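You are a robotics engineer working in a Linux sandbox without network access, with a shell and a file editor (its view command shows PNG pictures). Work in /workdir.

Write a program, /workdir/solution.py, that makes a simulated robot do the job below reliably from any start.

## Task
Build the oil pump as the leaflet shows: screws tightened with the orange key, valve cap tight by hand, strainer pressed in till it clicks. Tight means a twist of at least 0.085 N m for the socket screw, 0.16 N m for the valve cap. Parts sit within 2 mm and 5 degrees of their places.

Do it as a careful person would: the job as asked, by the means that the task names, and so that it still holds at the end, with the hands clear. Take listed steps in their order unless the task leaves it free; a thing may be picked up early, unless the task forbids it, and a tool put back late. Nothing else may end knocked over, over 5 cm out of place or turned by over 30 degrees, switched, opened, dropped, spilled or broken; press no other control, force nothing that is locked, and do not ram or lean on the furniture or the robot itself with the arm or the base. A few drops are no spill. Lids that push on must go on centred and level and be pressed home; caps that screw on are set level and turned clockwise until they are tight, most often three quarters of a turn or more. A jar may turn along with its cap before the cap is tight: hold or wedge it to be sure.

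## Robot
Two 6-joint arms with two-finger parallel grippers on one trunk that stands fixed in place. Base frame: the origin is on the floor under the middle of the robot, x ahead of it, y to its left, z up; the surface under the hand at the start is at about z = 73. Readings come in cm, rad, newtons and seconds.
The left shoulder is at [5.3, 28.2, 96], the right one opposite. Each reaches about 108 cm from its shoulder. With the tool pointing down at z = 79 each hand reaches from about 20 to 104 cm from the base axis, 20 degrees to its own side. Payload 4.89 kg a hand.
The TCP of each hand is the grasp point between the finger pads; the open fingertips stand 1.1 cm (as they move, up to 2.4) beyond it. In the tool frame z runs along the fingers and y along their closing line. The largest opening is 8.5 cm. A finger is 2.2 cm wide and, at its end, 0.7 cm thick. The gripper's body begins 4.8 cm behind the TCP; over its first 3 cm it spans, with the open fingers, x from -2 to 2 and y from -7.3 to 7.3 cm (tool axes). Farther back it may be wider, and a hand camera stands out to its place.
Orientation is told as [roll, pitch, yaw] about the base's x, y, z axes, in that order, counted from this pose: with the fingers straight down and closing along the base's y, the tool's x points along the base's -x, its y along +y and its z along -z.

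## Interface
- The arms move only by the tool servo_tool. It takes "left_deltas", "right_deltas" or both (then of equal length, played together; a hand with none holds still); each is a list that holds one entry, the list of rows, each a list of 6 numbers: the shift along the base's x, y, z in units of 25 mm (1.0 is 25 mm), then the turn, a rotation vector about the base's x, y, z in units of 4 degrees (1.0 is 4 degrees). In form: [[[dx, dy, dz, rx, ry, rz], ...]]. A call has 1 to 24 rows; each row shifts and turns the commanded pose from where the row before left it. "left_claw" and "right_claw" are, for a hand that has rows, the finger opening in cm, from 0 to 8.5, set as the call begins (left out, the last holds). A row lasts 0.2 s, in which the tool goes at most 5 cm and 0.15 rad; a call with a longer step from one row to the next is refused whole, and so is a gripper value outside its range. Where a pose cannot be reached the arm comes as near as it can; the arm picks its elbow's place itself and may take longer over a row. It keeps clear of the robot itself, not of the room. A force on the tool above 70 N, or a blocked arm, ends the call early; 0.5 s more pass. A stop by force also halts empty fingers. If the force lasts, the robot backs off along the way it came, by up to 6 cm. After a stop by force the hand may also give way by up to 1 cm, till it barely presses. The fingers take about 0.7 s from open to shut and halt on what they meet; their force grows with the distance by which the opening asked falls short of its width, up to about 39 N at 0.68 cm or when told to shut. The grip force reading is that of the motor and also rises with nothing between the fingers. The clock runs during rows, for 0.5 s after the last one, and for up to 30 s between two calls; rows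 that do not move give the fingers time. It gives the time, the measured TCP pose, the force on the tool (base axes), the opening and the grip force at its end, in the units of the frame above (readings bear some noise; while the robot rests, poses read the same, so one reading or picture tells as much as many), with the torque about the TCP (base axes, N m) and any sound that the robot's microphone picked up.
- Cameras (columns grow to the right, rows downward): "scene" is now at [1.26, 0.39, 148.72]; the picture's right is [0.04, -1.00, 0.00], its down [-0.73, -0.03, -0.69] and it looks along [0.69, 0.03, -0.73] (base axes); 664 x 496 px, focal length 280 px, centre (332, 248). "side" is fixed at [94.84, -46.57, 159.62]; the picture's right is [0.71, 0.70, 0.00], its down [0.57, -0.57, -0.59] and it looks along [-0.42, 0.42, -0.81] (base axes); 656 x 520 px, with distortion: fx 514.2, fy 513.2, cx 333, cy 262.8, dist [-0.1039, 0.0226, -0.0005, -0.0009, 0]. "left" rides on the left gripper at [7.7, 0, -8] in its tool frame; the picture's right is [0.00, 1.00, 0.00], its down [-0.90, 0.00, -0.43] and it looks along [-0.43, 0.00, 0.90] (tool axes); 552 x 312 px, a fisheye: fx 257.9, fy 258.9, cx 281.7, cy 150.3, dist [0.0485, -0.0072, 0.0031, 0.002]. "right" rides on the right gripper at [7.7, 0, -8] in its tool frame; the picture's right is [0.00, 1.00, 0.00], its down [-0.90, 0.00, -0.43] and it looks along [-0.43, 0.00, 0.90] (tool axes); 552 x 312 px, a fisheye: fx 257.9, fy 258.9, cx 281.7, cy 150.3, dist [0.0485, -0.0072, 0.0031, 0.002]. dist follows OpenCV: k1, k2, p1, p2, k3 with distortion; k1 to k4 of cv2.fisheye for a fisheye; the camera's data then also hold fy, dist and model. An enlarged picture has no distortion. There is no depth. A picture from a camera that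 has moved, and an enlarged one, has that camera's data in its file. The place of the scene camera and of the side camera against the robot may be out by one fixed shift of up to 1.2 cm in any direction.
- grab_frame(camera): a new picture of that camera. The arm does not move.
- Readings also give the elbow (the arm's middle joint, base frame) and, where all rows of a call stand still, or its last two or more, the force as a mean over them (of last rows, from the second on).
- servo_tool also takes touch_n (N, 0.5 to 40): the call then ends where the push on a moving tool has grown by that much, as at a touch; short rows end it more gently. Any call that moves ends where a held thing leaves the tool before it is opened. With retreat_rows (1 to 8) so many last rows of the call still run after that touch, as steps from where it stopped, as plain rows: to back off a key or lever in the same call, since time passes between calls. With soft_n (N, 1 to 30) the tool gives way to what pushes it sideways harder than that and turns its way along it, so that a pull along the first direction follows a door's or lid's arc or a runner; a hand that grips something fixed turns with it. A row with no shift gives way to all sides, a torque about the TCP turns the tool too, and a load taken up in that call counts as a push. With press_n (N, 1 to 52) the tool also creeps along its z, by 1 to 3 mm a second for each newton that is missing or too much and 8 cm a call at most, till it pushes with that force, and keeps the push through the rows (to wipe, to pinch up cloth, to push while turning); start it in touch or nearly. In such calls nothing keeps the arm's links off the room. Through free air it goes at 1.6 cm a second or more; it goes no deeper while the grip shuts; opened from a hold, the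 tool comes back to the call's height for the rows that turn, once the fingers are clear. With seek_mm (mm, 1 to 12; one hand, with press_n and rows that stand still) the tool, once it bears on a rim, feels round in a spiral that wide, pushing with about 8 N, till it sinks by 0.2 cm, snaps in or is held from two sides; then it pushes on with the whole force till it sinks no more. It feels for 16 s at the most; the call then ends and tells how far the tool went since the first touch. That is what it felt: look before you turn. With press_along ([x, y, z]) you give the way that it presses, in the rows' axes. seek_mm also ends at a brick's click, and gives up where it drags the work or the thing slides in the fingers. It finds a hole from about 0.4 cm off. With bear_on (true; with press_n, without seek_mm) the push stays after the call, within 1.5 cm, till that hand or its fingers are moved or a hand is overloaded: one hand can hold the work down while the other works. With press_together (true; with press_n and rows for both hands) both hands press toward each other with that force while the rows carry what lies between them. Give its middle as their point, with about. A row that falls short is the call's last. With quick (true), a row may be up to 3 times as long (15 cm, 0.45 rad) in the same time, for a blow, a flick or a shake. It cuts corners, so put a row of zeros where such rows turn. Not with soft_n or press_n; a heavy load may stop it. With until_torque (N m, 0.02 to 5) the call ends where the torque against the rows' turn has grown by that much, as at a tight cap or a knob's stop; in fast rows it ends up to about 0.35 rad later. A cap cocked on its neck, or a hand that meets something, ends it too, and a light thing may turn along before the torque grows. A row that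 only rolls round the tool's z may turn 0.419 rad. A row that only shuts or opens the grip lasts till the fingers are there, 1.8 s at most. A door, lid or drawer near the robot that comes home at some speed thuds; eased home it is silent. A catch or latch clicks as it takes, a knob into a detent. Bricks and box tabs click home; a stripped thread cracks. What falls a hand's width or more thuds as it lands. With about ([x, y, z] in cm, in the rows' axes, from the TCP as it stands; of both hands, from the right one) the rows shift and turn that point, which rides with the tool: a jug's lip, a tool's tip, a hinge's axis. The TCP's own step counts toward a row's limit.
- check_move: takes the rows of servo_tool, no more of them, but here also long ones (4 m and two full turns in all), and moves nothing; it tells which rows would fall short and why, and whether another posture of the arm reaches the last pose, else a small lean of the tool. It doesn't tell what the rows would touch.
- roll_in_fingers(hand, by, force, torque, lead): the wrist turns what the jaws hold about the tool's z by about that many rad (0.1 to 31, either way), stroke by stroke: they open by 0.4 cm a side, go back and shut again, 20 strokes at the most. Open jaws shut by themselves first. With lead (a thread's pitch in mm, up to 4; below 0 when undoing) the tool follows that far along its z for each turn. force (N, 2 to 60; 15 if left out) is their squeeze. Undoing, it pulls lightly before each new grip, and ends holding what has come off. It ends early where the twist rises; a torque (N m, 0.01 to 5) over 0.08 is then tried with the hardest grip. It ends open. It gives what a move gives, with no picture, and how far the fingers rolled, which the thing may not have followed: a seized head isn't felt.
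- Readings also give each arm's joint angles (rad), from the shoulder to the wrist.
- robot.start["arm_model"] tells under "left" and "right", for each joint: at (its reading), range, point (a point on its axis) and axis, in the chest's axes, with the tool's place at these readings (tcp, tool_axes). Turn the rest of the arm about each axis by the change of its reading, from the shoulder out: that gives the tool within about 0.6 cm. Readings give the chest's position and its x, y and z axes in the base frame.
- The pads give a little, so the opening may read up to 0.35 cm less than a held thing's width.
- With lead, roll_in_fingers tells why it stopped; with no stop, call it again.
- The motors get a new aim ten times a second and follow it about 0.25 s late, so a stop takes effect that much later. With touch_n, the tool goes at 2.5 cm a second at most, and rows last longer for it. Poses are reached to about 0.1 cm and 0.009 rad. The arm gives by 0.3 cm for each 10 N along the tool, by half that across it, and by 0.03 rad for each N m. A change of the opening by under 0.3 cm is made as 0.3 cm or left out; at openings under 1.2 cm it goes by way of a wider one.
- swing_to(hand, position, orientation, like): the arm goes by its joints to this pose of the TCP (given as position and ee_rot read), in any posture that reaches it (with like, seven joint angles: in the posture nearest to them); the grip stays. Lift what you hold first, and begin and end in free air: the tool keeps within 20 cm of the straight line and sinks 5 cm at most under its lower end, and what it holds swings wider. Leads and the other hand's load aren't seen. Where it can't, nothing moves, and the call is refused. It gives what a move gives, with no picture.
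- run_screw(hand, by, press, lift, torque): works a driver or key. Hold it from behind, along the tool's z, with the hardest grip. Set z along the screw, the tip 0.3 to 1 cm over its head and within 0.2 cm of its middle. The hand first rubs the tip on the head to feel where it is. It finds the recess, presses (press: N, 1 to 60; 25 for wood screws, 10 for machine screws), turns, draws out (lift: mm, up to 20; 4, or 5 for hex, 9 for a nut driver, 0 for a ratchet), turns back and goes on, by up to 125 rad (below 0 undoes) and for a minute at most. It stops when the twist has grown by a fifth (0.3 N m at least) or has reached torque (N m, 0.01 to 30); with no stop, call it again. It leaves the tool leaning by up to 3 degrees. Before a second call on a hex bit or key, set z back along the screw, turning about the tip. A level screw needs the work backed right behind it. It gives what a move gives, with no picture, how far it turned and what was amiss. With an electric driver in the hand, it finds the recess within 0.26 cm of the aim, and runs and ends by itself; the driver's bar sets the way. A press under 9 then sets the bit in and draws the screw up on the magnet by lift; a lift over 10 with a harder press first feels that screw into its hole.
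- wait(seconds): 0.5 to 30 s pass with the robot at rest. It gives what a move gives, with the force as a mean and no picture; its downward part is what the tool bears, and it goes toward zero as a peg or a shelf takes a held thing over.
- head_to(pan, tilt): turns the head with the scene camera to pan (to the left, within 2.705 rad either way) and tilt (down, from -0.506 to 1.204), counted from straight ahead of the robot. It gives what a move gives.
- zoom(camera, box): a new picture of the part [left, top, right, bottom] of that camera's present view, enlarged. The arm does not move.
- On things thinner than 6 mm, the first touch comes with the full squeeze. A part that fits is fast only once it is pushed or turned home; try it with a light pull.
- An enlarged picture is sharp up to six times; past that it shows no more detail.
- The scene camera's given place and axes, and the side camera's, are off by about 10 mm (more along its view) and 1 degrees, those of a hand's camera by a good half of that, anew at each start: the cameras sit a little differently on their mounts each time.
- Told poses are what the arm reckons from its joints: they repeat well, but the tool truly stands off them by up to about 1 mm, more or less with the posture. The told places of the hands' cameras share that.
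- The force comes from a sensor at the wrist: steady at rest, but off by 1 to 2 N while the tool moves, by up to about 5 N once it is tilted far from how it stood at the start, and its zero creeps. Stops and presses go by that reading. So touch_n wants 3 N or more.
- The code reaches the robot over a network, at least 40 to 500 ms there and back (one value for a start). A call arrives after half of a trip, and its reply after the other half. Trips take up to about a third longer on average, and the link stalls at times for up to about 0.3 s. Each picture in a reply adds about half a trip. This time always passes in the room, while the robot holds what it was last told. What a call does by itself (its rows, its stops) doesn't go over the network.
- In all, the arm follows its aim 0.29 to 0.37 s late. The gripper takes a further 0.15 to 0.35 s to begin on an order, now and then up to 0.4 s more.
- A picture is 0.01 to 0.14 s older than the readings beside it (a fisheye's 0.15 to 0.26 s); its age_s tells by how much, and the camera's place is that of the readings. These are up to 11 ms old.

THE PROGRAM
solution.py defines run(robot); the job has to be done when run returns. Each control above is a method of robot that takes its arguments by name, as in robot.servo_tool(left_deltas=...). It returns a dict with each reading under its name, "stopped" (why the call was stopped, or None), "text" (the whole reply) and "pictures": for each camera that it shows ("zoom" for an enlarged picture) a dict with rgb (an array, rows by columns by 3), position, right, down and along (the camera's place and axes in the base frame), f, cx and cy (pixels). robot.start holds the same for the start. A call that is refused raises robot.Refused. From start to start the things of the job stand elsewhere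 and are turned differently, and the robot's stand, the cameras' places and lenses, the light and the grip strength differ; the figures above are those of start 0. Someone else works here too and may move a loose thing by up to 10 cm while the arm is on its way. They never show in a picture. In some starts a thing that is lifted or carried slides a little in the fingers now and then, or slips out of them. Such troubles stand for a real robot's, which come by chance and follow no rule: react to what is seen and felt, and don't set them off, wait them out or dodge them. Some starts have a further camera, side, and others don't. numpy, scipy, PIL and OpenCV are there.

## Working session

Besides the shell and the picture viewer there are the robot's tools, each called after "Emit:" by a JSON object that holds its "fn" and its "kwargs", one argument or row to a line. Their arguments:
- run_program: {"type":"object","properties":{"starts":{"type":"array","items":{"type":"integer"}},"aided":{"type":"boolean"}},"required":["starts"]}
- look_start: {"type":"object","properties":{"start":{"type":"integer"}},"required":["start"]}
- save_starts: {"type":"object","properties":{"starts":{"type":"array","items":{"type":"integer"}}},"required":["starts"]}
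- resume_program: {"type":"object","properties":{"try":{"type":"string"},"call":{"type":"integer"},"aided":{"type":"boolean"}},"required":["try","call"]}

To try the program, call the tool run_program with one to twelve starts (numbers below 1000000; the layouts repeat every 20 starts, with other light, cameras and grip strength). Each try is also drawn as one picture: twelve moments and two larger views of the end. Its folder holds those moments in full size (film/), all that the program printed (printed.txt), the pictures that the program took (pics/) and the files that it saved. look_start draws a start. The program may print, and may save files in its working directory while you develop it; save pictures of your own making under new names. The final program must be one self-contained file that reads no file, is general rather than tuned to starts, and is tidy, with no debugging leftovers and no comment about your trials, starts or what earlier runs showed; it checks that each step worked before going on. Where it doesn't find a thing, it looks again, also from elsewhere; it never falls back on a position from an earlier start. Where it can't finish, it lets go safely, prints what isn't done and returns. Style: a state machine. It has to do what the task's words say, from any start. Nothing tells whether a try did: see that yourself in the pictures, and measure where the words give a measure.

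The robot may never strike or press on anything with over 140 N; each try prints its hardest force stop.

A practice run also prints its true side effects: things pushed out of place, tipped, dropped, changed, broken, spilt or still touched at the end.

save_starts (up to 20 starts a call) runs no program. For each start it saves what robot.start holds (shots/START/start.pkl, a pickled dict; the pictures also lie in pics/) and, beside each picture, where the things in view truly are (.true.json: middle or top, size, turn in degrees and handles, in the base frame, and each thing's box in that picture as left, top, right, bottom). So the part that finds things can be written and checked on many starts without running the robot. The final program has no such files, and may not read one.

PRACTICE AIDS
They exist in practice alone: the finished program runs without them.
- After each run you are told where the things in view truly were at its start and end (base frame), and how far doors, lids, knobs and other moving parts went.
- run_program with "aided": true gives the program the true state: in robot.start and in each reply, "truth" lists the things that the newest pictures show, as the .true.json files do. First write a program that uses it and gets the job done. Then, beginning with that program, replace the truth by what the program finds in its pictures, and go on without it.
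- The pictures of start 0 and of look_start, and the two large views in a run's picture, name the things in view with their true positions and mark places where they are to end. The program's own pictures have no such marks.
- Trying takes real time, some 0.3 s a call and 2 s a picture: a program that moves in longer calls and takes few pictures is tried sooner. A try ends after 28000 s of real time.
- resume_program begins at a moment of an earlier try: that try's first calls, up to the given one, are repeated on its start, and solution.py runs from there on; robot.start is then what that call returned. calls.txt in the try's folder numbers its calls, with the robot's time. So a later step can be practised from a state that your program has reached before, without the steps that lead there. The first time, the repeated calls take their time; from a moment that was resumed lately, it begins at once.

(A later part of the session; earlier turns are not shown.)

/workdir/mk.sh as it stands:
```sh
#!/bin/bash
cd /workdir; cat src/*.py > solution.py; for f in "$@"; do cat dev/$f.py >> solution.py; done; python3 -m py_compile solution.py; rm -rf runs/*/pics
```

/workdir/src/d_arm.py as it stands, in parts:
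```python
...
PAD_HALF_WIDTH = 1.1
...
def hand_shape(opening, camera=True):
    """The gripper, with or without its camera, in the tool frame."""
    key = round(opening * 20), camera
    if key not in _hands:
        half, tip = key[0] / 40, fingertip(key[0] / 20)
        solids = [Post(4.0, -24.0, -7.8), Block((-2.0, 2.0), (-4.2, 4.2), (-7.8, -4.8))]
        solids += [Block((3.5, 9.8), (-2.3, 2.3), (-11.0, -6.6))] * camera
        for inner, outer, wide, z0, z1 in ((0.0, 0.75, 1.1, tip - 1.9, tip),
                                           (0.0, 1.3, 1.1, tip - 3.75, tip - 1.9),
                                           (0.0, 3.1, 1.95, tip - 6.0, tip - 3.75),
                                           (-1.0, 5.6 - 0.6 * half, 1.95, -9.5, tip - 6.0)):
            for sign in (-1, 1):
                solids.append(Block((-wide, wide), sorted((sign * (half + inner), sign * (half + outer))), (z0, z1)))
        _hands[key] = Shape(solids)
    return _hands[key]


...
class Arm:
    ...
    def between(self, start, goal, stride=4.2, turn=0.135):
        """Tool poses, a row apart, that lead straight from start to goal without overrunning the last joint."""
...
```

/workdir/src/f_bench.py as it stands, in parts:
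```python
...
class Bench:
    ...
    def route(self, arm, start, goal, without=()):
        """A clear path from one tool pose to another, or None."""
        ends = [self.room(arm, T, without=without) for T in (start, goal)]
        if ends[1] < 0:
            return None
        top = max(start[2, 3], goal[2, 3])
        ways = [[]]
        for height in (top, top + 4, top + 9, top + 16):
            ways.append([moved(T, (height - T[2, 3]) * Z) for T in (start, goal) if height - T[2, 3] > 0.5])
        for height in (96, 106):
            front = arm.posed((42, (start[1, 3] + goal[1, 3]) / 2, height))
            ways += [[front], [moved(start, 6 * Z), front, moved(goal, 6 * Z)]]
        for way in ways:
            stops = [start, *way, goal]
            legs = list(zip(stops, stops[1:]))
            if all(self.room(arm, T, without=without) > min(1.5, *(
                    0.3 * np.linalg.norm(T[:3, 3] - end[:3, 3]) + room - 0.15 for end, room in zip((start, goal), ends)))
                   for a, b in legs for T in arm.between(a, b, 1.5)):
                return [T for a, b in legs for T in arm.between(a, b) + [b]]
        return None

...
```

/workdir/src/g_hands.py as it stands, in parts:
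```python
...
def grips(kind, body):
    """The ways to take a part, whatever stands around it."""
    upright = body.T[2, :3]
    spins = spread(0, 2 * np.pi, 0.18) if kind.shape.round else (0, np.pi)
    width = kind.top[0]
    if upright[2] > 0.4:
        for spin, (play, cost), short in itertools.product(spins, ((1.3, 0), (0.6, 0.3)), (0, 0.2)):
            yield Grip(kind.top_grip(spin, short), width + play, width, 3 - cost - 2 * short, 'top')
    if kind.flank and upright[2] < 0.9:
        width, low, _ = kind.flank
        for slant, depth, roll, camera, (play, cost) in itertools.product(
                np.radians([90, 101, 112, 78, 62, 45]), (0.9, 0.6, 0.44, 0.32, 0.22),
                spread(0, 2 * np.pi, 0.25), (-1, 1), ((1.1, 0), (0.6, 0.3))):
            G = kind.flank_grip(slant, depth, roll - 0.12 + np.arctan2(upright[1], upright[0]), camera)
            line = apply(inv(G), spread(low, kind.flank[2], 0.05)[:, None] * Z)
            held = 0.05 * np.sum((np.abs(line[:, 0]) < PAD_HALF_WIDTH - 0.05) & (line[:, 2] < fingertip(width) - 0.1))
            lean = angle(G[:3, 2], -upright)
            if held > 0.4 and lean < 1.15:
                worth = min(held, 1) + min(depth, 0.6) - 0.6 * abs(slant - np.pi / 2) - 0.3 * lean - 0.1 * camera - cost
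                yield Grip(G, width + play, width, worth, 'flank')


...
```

View /workdir/v/a.png

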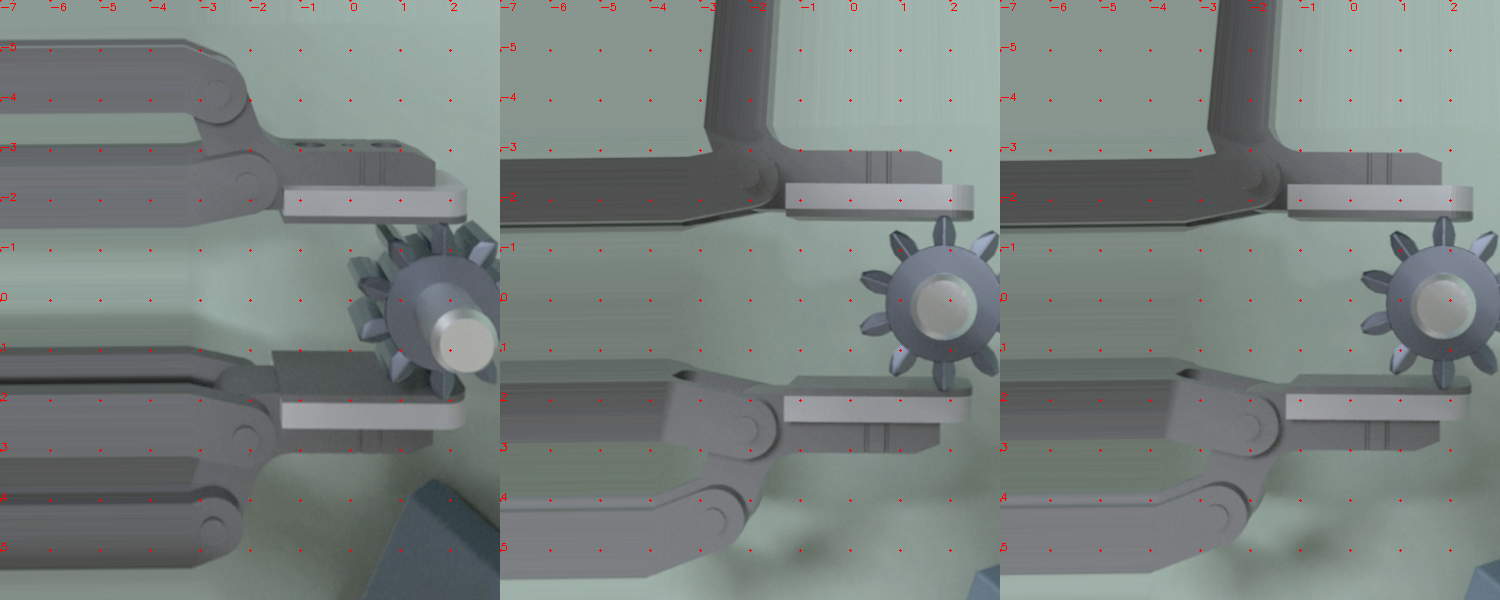

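```bash
cd /workdir; python3 - <<'E'
s=open('src/d_arm.py').read()
a=s.index("        for inner, outer, wide, z0, z1 in ((0.0, 0.75"); b=s.index("            for sign in (-1, 1):\n                solids.append")
s=s[:a]+'''        for inner, outer, wide, z0, z1 in ((0.0, 0.72, PAD_HALF_WIDTH, tip - 3.75, tip),
                                           (0.7, 1.4, 0.8, tip - 3.75, tip - 0.58),
                                           (1.4, 2.0, 0.8, tip - 3.75, tip - 2.4),
                                           (-0.1, 3.3, 1.95, tip - 6.0, tip - 3.7),
                                           (-1.0, 5.6 - 0.6 * half, 1.95, -9.5, tip - 6.0)):
'''+s[b:]
s=s.replace("- 3.27","- 3.25")
open('src/d_arm.py','w').write(s)
s=open('src/g_hands.py').read()
s=s.replace("min(depth, 0.6) - 0.6","1.5 * min(depth, 0.3 + 0.2 * width) - 0.6").replace("(0.9, 0.6, 0.44, 0.32, 0.22)","(1.0, 0.6, 0.44, 0.32, 0.22)")
open('src/g_hands.py','w').write(s)
E
./mk.sh tail_log e3
```

```text
(no output)
```

Emit:
{"fn": "resume_program", "kwargs": {
  "try": "007_start2",
  "call": 58,
  "aided": true
}}

```text
start 2: the program ran to its end; ended at 172 s after 42 calls; force stops 0; side effects: op idler is still touched; picture: runs/009_start2/film.png
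truly, at the start (base frame, cm): oil pump middle [62.8, 4.4, 76.0], turned 23.0 degrees; long-shafted pump gear middle [63.2, 43.4, 76.2], turned 108.0 degrees; short-shafted pump gear middle [59.1, 31.1, 76.0], turned -78.0 degrees; locating pin middle [82.1, -9.6, 75.1], turned 84.0 degrees; locating pin middle [59.8, -19.4, 75.1], turned 145.0 degrees; pump cover middle [72.8, -11.1, 74.8], turned 35.0 degrees; relief plunger middle [76.0, 29.5, 76.1], turned 28.0 degrees; relief spring middle [79.6, 29.9, 75.5], turned 165.0 degrees; socket screw middle [69.1, -22.7, 74.3], turned -102.0 degrees; socket screw middle [62.9, -29.7, 74.3], turned 31.0 degrees; socket screw middle [58.8, -34.3, 73.8], turned 127.0 degrees; valve cap middle [78.7, 35.0, 75.2], turned 154.0 degrees; oil strainer middle [70.7, 40.5, 75.9], turned 16.0 degrees; pump gear parts board middle [70.5, 30.0, 74.0], turned -87.0 degrees; t-handled hex key middle [75.2, -29.2, 79.0], turned -89.0 degrees; red test lead middle [70.3, 50.0, 73.3]
truly, at the end (base frame, cm): oil pump middle [62.8, 4.4, 76.0], turned 23.0 degrees; long-shafted pump gear middle [61.4, 3.8, 78.2], turned 92.0 degrees; short-shafted pump gear middle [44.9, 2.3, 79.9], turned 151.0 degrees; locating pin middle [82.1, -9.6, 75.1], turned 84.0 degrees; locating pin middle [59.8, -19.4, 75.1], turned 145.0 degrees; pump cover middle [72.8, -11.1, 74.8], turned 35.0 degrees; relief plunger middle [76.0, 29.5, 76.1], turned 28.0 degrees; relief spring middle [79.6, 29.9, 75.5], turned 165.0 degrees; socket screw middle [69.1, -22.7, 74.3], turned -102.0 degrees; socket screw middle [62.9, -29.7, 74.3], turned 31.0 degrees; socket screw middle [58.8, -34.3, 73.8], turned 127.0 degrees; valve cap middle [78.7, 35.0, 75.2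], turned 154.0 degrees; oil strainer middle [70.7, 40.5, 75.9], turned 16.0 degrees; pump cover parts board middle [71.0, -22.3, 75.4], turned -89.0 degrees; pump gear parts board middle [70.5, 30.0, 74.0], turned -87.0 degrees; t-handled hex key middle [75.2, -29.2, 79.0], turned -89.0 degrees
Traceback (most recent call last):
  File "solution.py", line 1037, in travel
    self.follow(arm, path)
    ~~~~~~~~~~~^^^^^^^^^^^
  File "solution.py", line 1041, in follow
    raise Setback(f'the {arm.side} arm finds no clear way')
<run_path>.Setback: the right arm finds no clear way
```

```bash
cd /workdir; cat runs/009*/log.txt
```

```text
[58 105] == short gear 0
[65 114] seen 0.82 [-0.06  0.04  0.  ] 0.40
[68 119] take top 2.50 refit [-0.  0.  0.] 0.29 0.03
[70 121] == short gear 0
[77 130] seen 0.87 [-0.06  0.07  0.04] 91.41
[80 135] take flank 4.40 refit [ 0.   -0.02 -0.02] 0.43 0.54
[82 139] down False [ 0.03 -0.07 -0.04]
[83 141] width 3.44 27.1 [ 0.3 -0.3 -0.2]
[84 143] lifted 3.44 [ 0.2  0.2 -1.7]
[92 156] handover 0.71 2.30 seen [ 0.09 -0.03  0.07] 1.85 0.42
[95 160] again [-0.02 -0.    0.01] 0.47
[96 163] in False [-0.08  0.09 -0.06]
[97 164] width 1.20 [-0.2 -1.1  1. ] [ 1.1 -1.8  1.7]
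[100 172] NO ROUTE right [45.04  0.19 82.29] [-0.    0.67 -0.74] ({}, 3.0, -0.39) [64.28  5.11 84.15] [ 0.  0. -1.] ({'pump': 1.2, 'set long gear 0': 0.63}, 3.0, -0.4)
[100 172] snap crash
```

```bash
cd /workdir; python3 - <<'E'
s=open('src/f_bench.py').read()
a=s.index("        for way in ways:\n"); b=s.index("        return None\n\n    def travel")
s=s[:a]+'''
        def needed(T):
            """Little room will do only straight above a tight end."""
            offsets = T[:3, 3] - start[:3, 3], T[:3, 3] - goal[:3, 3]
            return min(1.2, *(min(0.7 * room, room) - 0.05 + 0.3 * np.hypot(*off[:2]) + 0.3 * max(abs(off[2]) - 7, 0)
                              for off, room in zip(offsets, ends)))

        for way in ways:
            stops = [start, *way, goal]
            legs = list(zip(stops, stops[1:]))
            if all(self.room(arm, T, without=without) > needed(T) for a, b in legs for T in arm.between(a, b, 1.5)):
                return [T for a, b in legs for T in arm.between(a, b) + [b]]
'''+s[b:]
open('src/f_bench.py','w').write(s)
E
./mk.sh tail_log e3
```

```text
(no output)
```

Emit:
{"fn": "resume_program", "kwargs": {
  "try": "007_start2",
  "call": 58,
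  "aided": true
}}

```text
start 2: the program ran to its end; ended at 464 s after 210 calls; force stops 0; side effects: none; picture: runs/010_start2/film.png
truly, at the start (base frame, cm): oil pump middle [62.8, 4.4, 76.0], turned 23.0 degrees; long-shafted pump gear middle [63.2, 43.4, 76.2], turned 108.0 degrees; short-shafted pump gear middle [59.1, 31.1, 76.0], turned -78.0 degrees; locating pin middle [82.1, -9.6, 75.1], turned 84.0 degrees; locating pin middle [59.8, -19.4, 75.1], turned 145.0 degrees; pump cover middle [72.8, -11.1, 74.8], turned 35.0 degrees; relief plunger middle [76.0, 29.5, 76.1], turned 28.0 degrees; relief spring middle [79.6, 29.9, 75.5], turned 165.0 degrees; socket screw middle [69.1, -22.7, 74.3], turned -102.0 degrees; socket screw middle [62.9, -29.7, 74.3], turned 31.0 degrees; socket screw middle [58.8, -34.3, 73.8], turned 127.0 degrees; valve cap middle [78.7, 35.0, 75.2], turned 154.0 degrees; oil strainer middle [70.7, 40.5, 75.9], turned 16.0 degrees; pump gear parts board middle [70.5, 30.0, 74.0], turned -87.0 degrees; t-handled hex key middle [75.2, -29.2, 79.0], turned -89.0 degrees; red test lead middle [70.3, 50.0, 73.3]
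truly, at the end (base frame, cm): oil pump middle [62.8, 4.4, 76.0], turned 23.0 degrees; long-shafted pump gear middle [61.4, 3.8, 78.2], turned 97.0 degrees; short-shafted pump gear middle [64.2, 5.0, 77.1], turned 149.0 degrees; locating pin middle [58.7, 4.8, 77.8], turned 123.0 degrees; locating pin middle [65.4, 7.6, 77.8], turned 148.0 degrees; pump cover middle [62.7, 4.4, 78.2], turned 23.0 degrees; relief plunger middle [76.0, 29.5, 76.1], turned 28.0 degrees; relief spring middle [79.6, 29.9, 75.5], turned 165.0 degrees; socket screw middle [60.0, 1.2, 78.5], turned -15.0 degrees; socket screw middle [62.9, -29.7, 74.3], turned 31.0 degrees; socket screw middle [58.8, -34.3, 73.8], turned 127.0 degrees; valve cap middle [78.7, 35.0, 75.2], turned 154.0 degrees; oil strainer middle [70.7, 40.5, 75.9], turned 16.0 degrees; pump cover parts board middle [71.0, -22.3, 75.4], turned -89.0 degrees; pump gear parts board middle [70.5, 30.0, 74.0], turned -87.0 degrees; t-handled hex key middle [75.2, -29.2, 79.0], turned -89.0 degrees
```

```bash
cd /workdir; tail -n +12 runs/010*/log.txt
```

```text
[96 163] in False [-0.03 -0.03  0.09]
[97 164] width 1.20 [ 0.2 -0.4  1.6] [ 1.6 -2.9  0.3]
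[103 175] hover pump [ 0.08 -0.01 -0.01] 0.83 held [-0.04 -0.01 -0.  ] [-0.03 -0.09  0.  ] 0.60
[106 177] hover pump [-0.    0.02 -0.01] 0.83 held [ 0.01 -0.01  0.01] [-0.01 -0.06 -0.  ] 0.58
[107 183] down False [ 1.51 -0.05  1.93] F [ 0.3 -0.4 -0.1] M [ 0.01  0.06 -0.01] w 1.20 
[110 186] truth [(array([ 1.52, -0.01,  2.  ]), 0)]
[110 186] snap short_gear_0
[110 186] == pin 0
[117 195] seen 1.01 [ 0.15  0.1  -0.19] 0.76
[120 199] take top 2.10 refit [ 0.06 -0.03 -0.02] 0.52 0.79
[122 204] down False [-0.   -0.01  0.07]
[123 205] width 0.80 26.3 [-0.2  0.6  0.1]
[124 207] lifted 0.80 [-0.4  0.2 -0.5]
[127 211] hover pump [ 0.02  0.03 -0.02] 0.84 held [-0.07 -0.07 -0.02] [ 0.13 -0.15  0.  ] 0.44
[130 213] hover pump [-0.01  0.01 -0.02] 0.86 held [ 0.03 -0.03  0.01] [ 0.08 -0.08  0.  ] 0.46
[131 216] down True [-3.67  1.93  4.5 ] F [-0.5  0.1  0.1] M [-0.01 -0.06  0.01] w 0.80 
[132 220] seek [-3.49  1.89  3.26] F [ 0.  -0.1  1. ] M [ 0.02 -0.02  0.02] w 0.80 clock: 220.0
[135 223] truth [(array([-3.64,  1.91,  3.6 ]), 0), (array([-12.26, -20.62,   0.9 ]), 0)]
[135 223] snap pin_0
[135 223] == pin 1
[142 232] seen 1.01 [ 0.04  0.05 -0.08] 179.39
[145 238] take flank 1.90 refit [ 0.01 -0.04 -0.02] 0.58 0.87
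[147 243] down False [-0.01 -0.02 -0.01]
[148 244] width 0.80 26.8 [ 0.  -0.8  1.5]
[149 246] lifted 0.80 [-0.8 -1.2  0.3]
[158 262] handover 0.80 1.90 seen [ 0.15 -0.04 -0.04] 1.89 0.61
[161 266] again [-0.02 -0.01 -0.  ] 0.63
[162 269] in False [-0.11  0.05  0.  ]
[163 270] width 0.76 [ 2.3 -3.   2.9] [ 0.8 -0.8  1. ]
[169 282] hover pump [-0.08 -0.09  0.03] 0.83 held [-0.05 -0.01 -0.  ] [-0.07 -0.15 -0.  ] 0.71
[172 284] hover pump [0.01 0.03 0.02] 0.84 held [-0.02  0.04 -0.01] [-0.03 -0.21 -0.  ] 0.73
[173 288] down True [3.64 1.91 3.58] F [-0.5 -0.4  1. ] M [ 0.06 -0.06  0.03] w 0.76 
[174 296] seek [3.59 1.87 3.44] F [-0.4  0.   2.4] M [0.04 0.01 0.03] w 0.76 clock: 296.1
[177 299] truth [(array([-3.64,  1.9 ,  3.6 ]), 0), (array([3.66, 1.91, 3.6 ]), 180)]
[177 299] snap pin_1
[177 299] == cover 0
[184 311] seen 1.13 [ 0.06  0.02 -0.07] 10.83
[187 316] take top 6.90 refit [0.03 0.02 0.01] 0.67 0.82
[189 320] down False [-0.02 -0.02 -0.04]
[190 323] width 5.61 26.6 [ 0.3  1.  -0.7]
[191 324] lifted 5.61 [-0.1  0.2 -2.1]
[191 324] NO ROUTE right [ 72.88 -10.52  79.33] [ 0.01 -0.19 -0.98] ({}, 3.0, 0.3) [62.87  4.42 84.4 ] [ 0.   -0.01 -1.  ] ({'set long gear 0': 0.68}, -8.01, -0.1)
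[195 330] hover pump [ 0.04  0.01 -0.  ] 0.85 held [-0.02 -0.07 -0.04] [ 0.13  0.33 -0.09] 0.73
[198 332] hover pump [-0.01  0.02 -0.  ] 0.85 held [0.01 0.01 0.03] [-0.01  0.07  0.  ] 0.74
[199 339] down True [-0.    0.01  4.57] F [ 0.  -0.8  0.4] M [0.11 0.01 0.01] w 5.61 
[200 349] seek [-0.    0.05  4.44] F [ 1.3 -1.3  0.8] M [ 0.03  0.02 -0.01] w 5.61 clock: 349.0
[203 352] truth [(array([-0.09,  0.04,  4.55]), 0)]
[203 352] snap cover_0
[203 352] == screw 0
[210 361] seen 0.82 [ 0.11  0.07 -0.17] 78.47
[212 368] == screw 0
[218 375] seen 0.89 [ 0.08  0.05 -0.16] 78.58
[220 382] == screw 0
[226 389] seen 0.84 [ 0.08  0.07 -0.09] 78.49
[228 396] == screw 0
[234 403] seen 0.81 [ 0.07  0.05 -0.07] 78.81
[237 410] take flank 1.68 refit [ 0.01 -0.02  0.04] 0.44 0.69
[239 414] down False [ 0.02  0.01 -0.02]
[240 416] width 0.48 23.6 [-1.1  0.8  0.3]
[241 417] lifted 0.48 [-1.4 -0.3 -0.7]
[249 429] handover 0.20 2.10 seen [-0.09 -0.02 -0.04] 0.81 0.55
[252 433] again [ 0.03 -0.01 -0.01] 0.54
[253 436] in False [-0.02 -0.08 -0.08]
[254 437] width 0.88 [ 1.4 -1.1  2.3] [-0.7 -1.3 -0.3]
[260 450] hover pump [-0.11  0.06  0.  ] 0.72 held [ 0.02 -0.02  0.02] [-0.   -0.26  0.  ] 0.49
[263 452] hover pump [ 0.01 -0.03  0.  ] 0.73 held [-0.03  0.01  0.  ] [-0.13 -0.47 -0.  ] 0.53
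[264 455] down True [-3.79 -1.85  4.71] F [ 0.  -0.3  0.7] M [0.01 0.08 0.04] w 0.88 
[265 460] seek [-3.77 -1.86  4.7 ] F [0.4 0.1 1.3] M [0.04 0.   0.01] w 0.84 clock: 459.9
[268 463] truth [(array([-3.84, -1.83,  4.55]), 0), (array([-13.39, -31.36,   0.35]), 79), (array([-18.97, -33.97,  -0.15]), 114)]
[268 463] snap screw_0
```

```bash
cd /workdir && ls && wc -l src/*.py dev/*.py && cat mk.sh && cat src/a_geometry.py src/b_things.py
```

```text
__pycache__
dev
mk.sh
mont.py
pics
runs
shots
solution.py
src
start0
tab.py
v
   298 src/a_geometry.py
    62 src/b_things.py
   199 src/c_vision.py
   189 src/d_arm.py
   180 src/e_search.py
   263 src/f_bench.py
   187 src/g_hands.py
    24 dev/core.py
    30 dev/e1.py
    49 dev/e2.py
    66 dev/e3.py
    58 dev/fitdim.py
     9 dev/ld.py
    66 dev/lib0.py
    14 dev/m1.py
    33 dev/m2.py
    25 dev/ortho.py
     9 dev/t1.py
    16 dev/t10.py
    25 dev/t11.py
    28 dev/t12.py
    15 dev/t13.py
    18 dev/t2.py
    19 dev/t3.py
    20 dev/t4.py
     8 dev/t5.py
    24 dev/t6.py
    38 dev/t7.py
    37 dev/t8.py
    15 dev/t9.py
    17 dev/t_cal.py
     7 dev/t_show.py
    57 dev/tail_log.py
  2105 total
#!/bin/bash
cd /workdir; cat src/*.py > solution.py; for f in "$@"; do cat dev/$f.py >> solution.py; done; python3 -m py_compile solution.py; rm -rf runs/*/pics
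"""Builds the oil pump of the leaflet with two arms and their hand cameras.

Lengths are in cm, angles in rad, forces in N. A pose is a 4 x 4 matrix in the
base frame. Each part's own z axis points the way that is up in the finished
pump, and its origin lies in the middle of its lower end.
"""
import copy
import functools
import itertools

import cv2
import numpy as np
from numpy.lib.stride_tricks import sliding_window_view
from scipy import ndimage
from scipy.spatial.transform import Rotation

X, Y, Z = np.eye(3)


class Setback(Exception):
    """A step did not work out; the message says how."""


# ------------------------------------------------------------------ geometry

def unit(v):
    v = np.asarray(v, float)
    return v / np.maximum(np.linalg.norm(v, axis=-1, keepdims=True), 1e-12)


def rot(vector):
    return Rotation.from_rotvec(vector).as_matrix()


def rotvec(matrix):
    return Rotation.from_matrix(matrix).as_rotvec()


def pose(axes=None, origin=(0, 0, 0)):
    T = np.eye(4)
    if axes is not None:
        T[:3, :3] = axes
    T[:3, 3] = origin
    return T


def shift(x=0.0, y=0.0, z=0.0):
    return pose(origin=(x, y, z))


def inv(T):
    return pose(T[:3, :3].T, -T[:3, :3].T @ T[:3, 3])


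def apply(T, points):
    return np.asarray(points, float) @ T[:3, :3].T + T[:3, 3]


def moved(T, by):
    return shift(*by) @ T


def turned(T, vector, about):
    """The pose T after a turn by the rotation vector about a point."""
    R = rot(vector)
    return pose(R, about - R @ about) @ T


def frame(z, x=X):
    """Axes with this z, and an x as near as can be to the given one."""
    z = unit(z)
    y = np.cross(z, x)
    y = unit(y if np.linalg.norm(y) > 1e-6 else np.cross(z, np.roll(x, 1)))
    return np.column_stack([np.cross(y, z), y, z])


def bearing(azimuth, tilt=np.pi / 2):
    """The direction that leans from the vertical by tilt, toward the azimuth."""
    return np.array([np.cos(azimuth) * np.sin(tilt), np.sin(azimuth) * np.sin(tilt), np.cos(tilt)])


def angle(a, b):
    return float(np.arccos(np.clip(unit(a) @ unit(b), -1, 1)))


def heading(T):
    return float(np.arctan2(T[1, 0], T[0, 0]))


def spread(low, high, step):
    """The middles of equal pieces, at most step long, between low and high."""
    count = max(1, int(np.ceil((high - low) / step - 1e-9)))
    return low + (high - low) * (np.arange(count) + 0.5) / count


def grid(*axes):
    return np.stack(np.meshgrid(*axes, indexing='ij'), -1)


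def arc(x, y, z, radius, step, first=0.0, last=2 * np.pi):
    """Points and tangents along a level circle."""
    a = spread(first, last, min(step / radius, 0.4))
    points = np.column_stack([x + radius * np.cos(a), y + radius * np.sin(a), np.full(len(a), z)])
    return points, np.column_stack([-np.sin(a), np.cos(a), 0 * a])


def segment(start, end, step):
    """Points and tangents along a straight edge."""
    start, way = np.asarray(start, float), np.subtract(end, start)
    length = np.linalg.norm(way)
    points = start + spread(0, length, step)[:, None] * way / length
    return points, np.tile(way / length, (len(points), 1))


def joined(pieces):
    return tuple(np.concatenate(column) for column in zip(*pieces))


class Post:
    """An upright cylinder with bevelled ends."""

    def __init__(self, radius, z0, z1, stuff=None, bevel=(0.0, 0.0), at=(0.0, 0.0), edged=True):
        self.radius, self.z0, self.z1, self.stuff = radius, z0, z1, stuff
        self.bevel, self.at, self.edged = bevel, np.array(at, float), edged
        self.low = np.array([at[0] - radius, at[1] - radius, z0])
        self.high = np.array([at[0] + radius, at[1] + radius, z1])

    def distance(self, p):
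        side = np.hypot(p[..., 0] - self.at[0], p[..., 1] - self.at[1]) - self.radius
        below, above = self.z0 - p[..., 2], p[..., 2] - self.z1
        end = np.maximum(below, above)
        d = np.where((side > 0) & (end > 0), np.hypot(side, end), np.maximum(side, end))
        if any(self.bevel):
            cut = np.maximum(below + self.bevel[0], above + self.bevel[1]) + side
            d = np.maximum(d, cut * 0.7071)
        return d

    def edges(self, step):
        rims = {(self.z0, self.radius - self.bevel[0]), (self.z0 + self.bevel[0], self.radius),
                (self.z1, self.radius - self.bevel[1]), (self.z1 - self.bevel[1], self.radius)}
        return [arc(*self.at, z, r, step) for z, r in sorted(rims)]

    def flanks(self, eye, step):
        """The two lines along which the eye grazes the cylinder."""
        way = eye[:2] - self.at
        far = np.linalg.norm(way)
        if far < 1.05 * self.radius or far < 0.12 * abs(eye[2] - self.z1):
            return []
        lines = []
        for sign in (-1, 1):
            a = np.arctan2(way[1], way[0]) + sign * np.arccos(self.radius / far)
            x, y = self.at + self.radius * np.array([np.cos(a), np.sin(a)])
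            lines.append(segment((x, y, self.z0 + self.bevel[0]), (x, y, self.z1 - self.bevel[1]), step))
        return lines

    def surface(self, step):
        inner = self.radius - max(self.bevel)
        low, high = self.z0 + self.bevel[0], self.z1 - self.bevel[1]
        rings = [(z, self.radius) for z in np.linspace(low, high, int((high - low) / step) + 2)]
        rings += [(z, r) for z in (self.z0, self.z1) for r in spread(0, inner, step)]
        return np.concatenate([arc(*self.at, z, r, step)[0] for z, r in rings])


class Block:
    """A box along the axes; its upright edges may be rounded."""

    def __init__(self, xs, ys, zs, stuff=None, corner=0.0, edged=True):
        self.low, self.high = np.array([xs, ys, zs], float).T
        self.stuff, self.corner, self.edged = stuff, corner, edged

    def distance(self, p):
        q = np.abs(p - (self.low + self.high) / 2) - (self.high - self.low) / 2
        a, b, end = q[..., 0] + self.corner, q[..., 1] + self.corner, q[..., 2]
        side = np.where((a > 0) & (b > 0), np.hypot(a, b), np.maximum(a, b)) - self.corner
        return np.where((side > 0) & (end > 0), np.hypot(side, end), np.maximum(side, end))

    def edges(self, step):
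        (x0, y0, z0), (x1, y1, z1), c = self.low, self.high, self.corner
        lines = [segment((x0 + c, y, z), (x1 - c, y, z), step) for y in (y0, y1) for z in (z0, z1)]
        lines += [segment((x, y0 + c, z), (x, y1 - c, z), step) for x in (x0, x1) for z in (z0, z1)]
        if not c:
            lines += [segment((x, y, z0), (x, y, z1), step) for x in (x0, x1) for y in (y0, y1)]
        return lines

    def flanks(self, eye, step):
        return []

    def surface(self, step):
        counts = np.ceil((self.high - self.low) / step).astype(int) + 1
        points = grid(*map(np.linspace, self.low, self.high, counts)).reshape(-1, 3)
        return points[((points == self.low) | (points == self.high)).any(1)]


class Bar(Block):
    """A box with all its edges rounded."""

    def distance(self, p):
        q = np.abs(p - (self.low + self.high) / 2) - (self.high - self.low) / 2 + self.corner
        return np.linalg.norm(np.maximum(q, 0), axis=-1) + np.minimum(q.max(-1), 0) - self.corner

    def edges(self, step):
        return []

    def flanks(self, eye, step):
        core = Block(*zip(self.low + self.corner, self.high - self.corner))
        points, tangents = joined(core.edges(step))
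        across = self.corner * unit(np.cross(tangents, points - eye))
        lines = [(points + across, tangents), (points - across, tangents)]
        return [(p[self.distance(p) > -1e-3], t[self.distance(p) > -1e-3]) for p, t in lines]


class Shape:
    """A rigid thing made of posts and blocks; marks are further edges on it, such as holes."""

    def __init__(self, solids, marks=(), step=0.2):
        self.solids, self.step = solids, step
        self.round = all(isinstance(s, Post) and not s.at.any() for s in solids)
        self.low = np.min([s.low for s in solids], 0)
        self.high = np.max([s.high for s in solids], 0)
        self.middle = (self.low + self.high) / 2
        self.reach = float(np.linalg.norm(self.high - self.low) / 2)
        self.marks = list(marks)
        self._edges, self._surface, self._looks = None, {}, {}

    def distance(self, points):
        return np.minimum.reduce([s.distance(points) for s in self.solids])

    def surface(self, step):
        """Points on the outside."""
        if step not in self._surface:
            points = np.concatenate([s.surface(step) for s in self.solids])
            self._surface[step] = points[self.distance(points) > -1e-3]
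        return self._surface[step]

    def hides(self, points, eye, margin=-0.012):
        """Which points lie behind this shape, seen from the eye."""
        way = unit(eye - points)
        with np.errstate(divide='ignore', invalid='ignore'):
            a, b = (self.low - 0.3 - points) / way, (self.high + 0.3 - points) / way
        enter = np.maximum(np.nanmax(np.minimum(a, b), 1), 0.03)
        leave = np.minimum(np.nanmin(np.maximum(a, b), 1), np.linalg.norm(eye - points, axis=1) - 2.5)
        hidden, crossing = np.zeros(len(points), bool), leave > enter
        if crossing.any():
            t = enter[crossing, None] + (leave - enter)[crossing, None] * np.linspace(0, 1, 26) ** 1.6
            samples = points[crossing, None] + t[..., None] * way[crossing, None]
            hidden[crossing] = self.distance(samples).min(1) < margin
        return hidden

    def outline(self, eye):
        """Points and tangents of the edges that the eye sees."""
        edged = [s for s in self.solids if s.edged]
        if self._edges is None:
            self._edges = joined([e for s in edged for e in s.edges(self.step)] + self.marks)
        points, tangents = joined([self._edges] + [f for s in edged for f in s.flanks(eye, self.step)])
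        seen = ~self.hides(points, eye)
        return points[seen], tangents[seen]

    def look(self, way):
        """How the shape looks from a direction: its outline, and by stuff the points on it and around it."""
        key = tuple(np.round(unit(way) * 9).astype(int))
        if key not in self._looks:
            axes, line = frame(key), np.linspace(-1, 1, 33) * self.reach
            rays = self.middle + grid(1.2 * line, 1.2 * line, -line).reshape(-1, len(line), 3) @ axes.T
            gaps = np.array([s.distance(rays) for s in self.solids])
            gap = gaps.min(0)
            first = np.arange(len(rays)), np.maximum(gap, 0).argmin(1)
            stuff = np.array([s.stuff for s in self.solids])[gaps.argmin(0)[first]]
            nearest = gap.min(1) / self.reach
            on, around = nearest < -0.03, (nearest > 0.07) & (nearest < 0.18)
            patches = {name: (rays[first][on & (stuff == name)], rays[first][around & (stuff == name)])
                       for name in set(stuff[on])}
            self._looks[key] = self.outline(self.middle + 25 * axes[:, 2]), patches
        return self._looks[key]


class Body:
    """A shape at a pose."""

    def __init__(self, shape, T):
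        self.shape, self.T = shape, T

    @property
    def middle(self):
        return apply(self.T, self.shape.middle)

    @property
    def axis(self):
        return self.T[:3, 2]

    def at(self, T):
        return Body(self.shape, T)

    def distance(self, points):
        return self.shape.distance(apply(inv(self.T), points))

    def hides(self, points, eye, margin):
        back = inv(self.T)
        return self.shape.hides(apply(back, points), apply(back, eye), margin)


# -------------------------------------------------------------------- things

FACE = 4.6
COVER_THICKNESS = 0.8
GEAR_SEATS = (-1.5, 0.0), (1.5, 0.0)
PIN_HOLES = (-3.6, 1.9), (3.6, 1.9)
SCREW_HOLES = (-3.8, -1.9), (3.8, -1.9), (0.0, 2.2)
VALVE, INLET = (-6.4, 0.0), (6.6, 0.0)
BOARD_TOP = 0.9

PUMP = Shape(
    [Block((-9, 9), (-5.5, 5.5), (0, 1.4), 'blue'),
     Block((-4.6, 4.6), (-2.8, 2.8), (1.4, FACE), 'steel', corner=1.0),
     Block((-1.2, 1.2), (-5.0, 5.0), (1.4, 2.3), 'steel', edged=False),
     Block((-6, 6), (-0.8, 0.8), (1.4, 3.6), 'steel', edged=False),
     Post(1.4, 1.4, 5.15, 'steel', at=VALVE), Post(1.0, 5.15, 6.0, 'steel', at=VALVE, edged=False),
     Post(1.4, 1.4, 5.6, 'steel', at=INLET)],
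    [arc(*at, FACE, 0.405, 0.13) for at in PIN_HOLES] + [arc(*at, FACE, 0.3, 0.1) for at in SCREW_HOLES]
    + [arc(x, y, FACE, 1.785, 0.3, np.arctan2(0, x) - 1.9, np.arctan2(0, x) + 1.9) for x, y in GEAR_SEATS]
    + [arc(*VALVE, 6.0, 0.615, 0.2), arc(*INLET, 5.6, 0.81, 0.2)], step=0.4)

COVER = Shape(
    [Block((-4.6, 4.6), (-2.8, 2.8), (0, COVER_THICKNESS), 'green', corner=1.0)]
    + [Post(1.05, COVER_THICKNESS, 1.3, 'green', at=at) for at in GEAR_SEATS],
    [arc(*at, COVER_THICKNESS, 0.42, 0.13) for at in PIN_HOLES]
    + [arc(*at, COVER_THICKNESS, 0.33, 0.1) for at in SCREW_HOLES]
    + [arc(*at, 1.3, 0.63, 0.2) for at in GEAR_SEATS], step=0.3)


def gear_shape(height, stuff):
    return Shape([Post(0.6, 0, 1.0, 'steel', (0.12, 0)), Post(0.6, 2.6, height, 'steel', (0, 0.12)),
                  Post(1.14, 1.0, 2.6, stuff, edged=False), Post(1.7, 1.12, 2.48, stuff, edged=False)],
                 [arc(0, 0, z, 1.14, 0.15) for z in (1.0, 2.6)], step=0.13)


LONG_GEAR = gear_shape(6.4, 'steel')
SHORT_GEAR = gear_shape(4.2, 'black')
PIN = Shape([Post(0.395, 0, 2.4, 'brass', (0.11, 0.11))], step=0.1)
SCREW = Shape([Post(0.29, 0, 1.3, 'black', (0.08, 0)), Post(0.5, 1.3, 1.9, 'black', (0, 0.04))], step=0.07)
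PLUNGER = Shape([Post(0.6, 0, 1.4, 'steel', (0.1, 0.1)), Post(0.3, 1.4, 4.4, 'steel', (0, 0.06))], step=0.13)
SPRING = Shape([Post(0.53, 0, 3.2, 'red')], step=0.11)
CAP = Shape([Post(1.5, 0, 2.6, 'brass', (0, 0.15))], [arc(0, 0, 0, 0.95, 0.2)], step=0.2)
STRAINER = Shape([Post(0.7, 0, 1.2, 'steel', (0.12, 0)), Post(1.0, 1.2, 2.6, 'black'),
                  Post(2.1, 2.6, 4.0, 'black', (0.2, 0.2)), Post(1.8, 3.7, 4.005, 'steel', edged=False)], step=0.18)
KEY = Shape([Post(0.27, 0, 8.6, 'steel'), Bar((-3.6, 3.6), (-0.8, 0.8), (8.6, 10.2), 'orange', corner=0.4)], step=0.2)
KEY_POST = (7.0, 4.0)


def board_shape(rings, others=()):
    return Shape([Block((-12.5, 12.5), (-12, 12), (0, BOARD_TOP), 'wood'), *others]
                 + [Post(radius, BOARD_TOP, top, 'wood', at=at) for at, radius, top in rings], step=0.5)


GEAR_BOARD = board_shape([((-7, 3), 1.4, 1.9), ((8.5, 2), 1.3, 1.9), ((-4.5, -6.5), 1.25, 1.7),
                          ((1, -6.5), 1.3, 1.7), ((8.5, -6.5), 1.3, 1.9)])
COVER_BOARD = board_shape([((x, -7), 1.08, 1.7) for x in (-9, -4)] + [((x, -7), 0.92, 1.7) for x in (1, 5.5, 10)]
                          + [(KEY_POST, 1.0, 4.9)],
                          [Block((x - 0.4, x + 0.4), (2.3, 6.7), (BOARD_TOP, 1.7), 'wood') for x in (-8, -3)])
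LEAFLET_LEAN = np.radians(30)
LEAFLET = Shape([Block((0, 0.6), (-21, 21), (0, 30), 'paper')], step=1.0)
```

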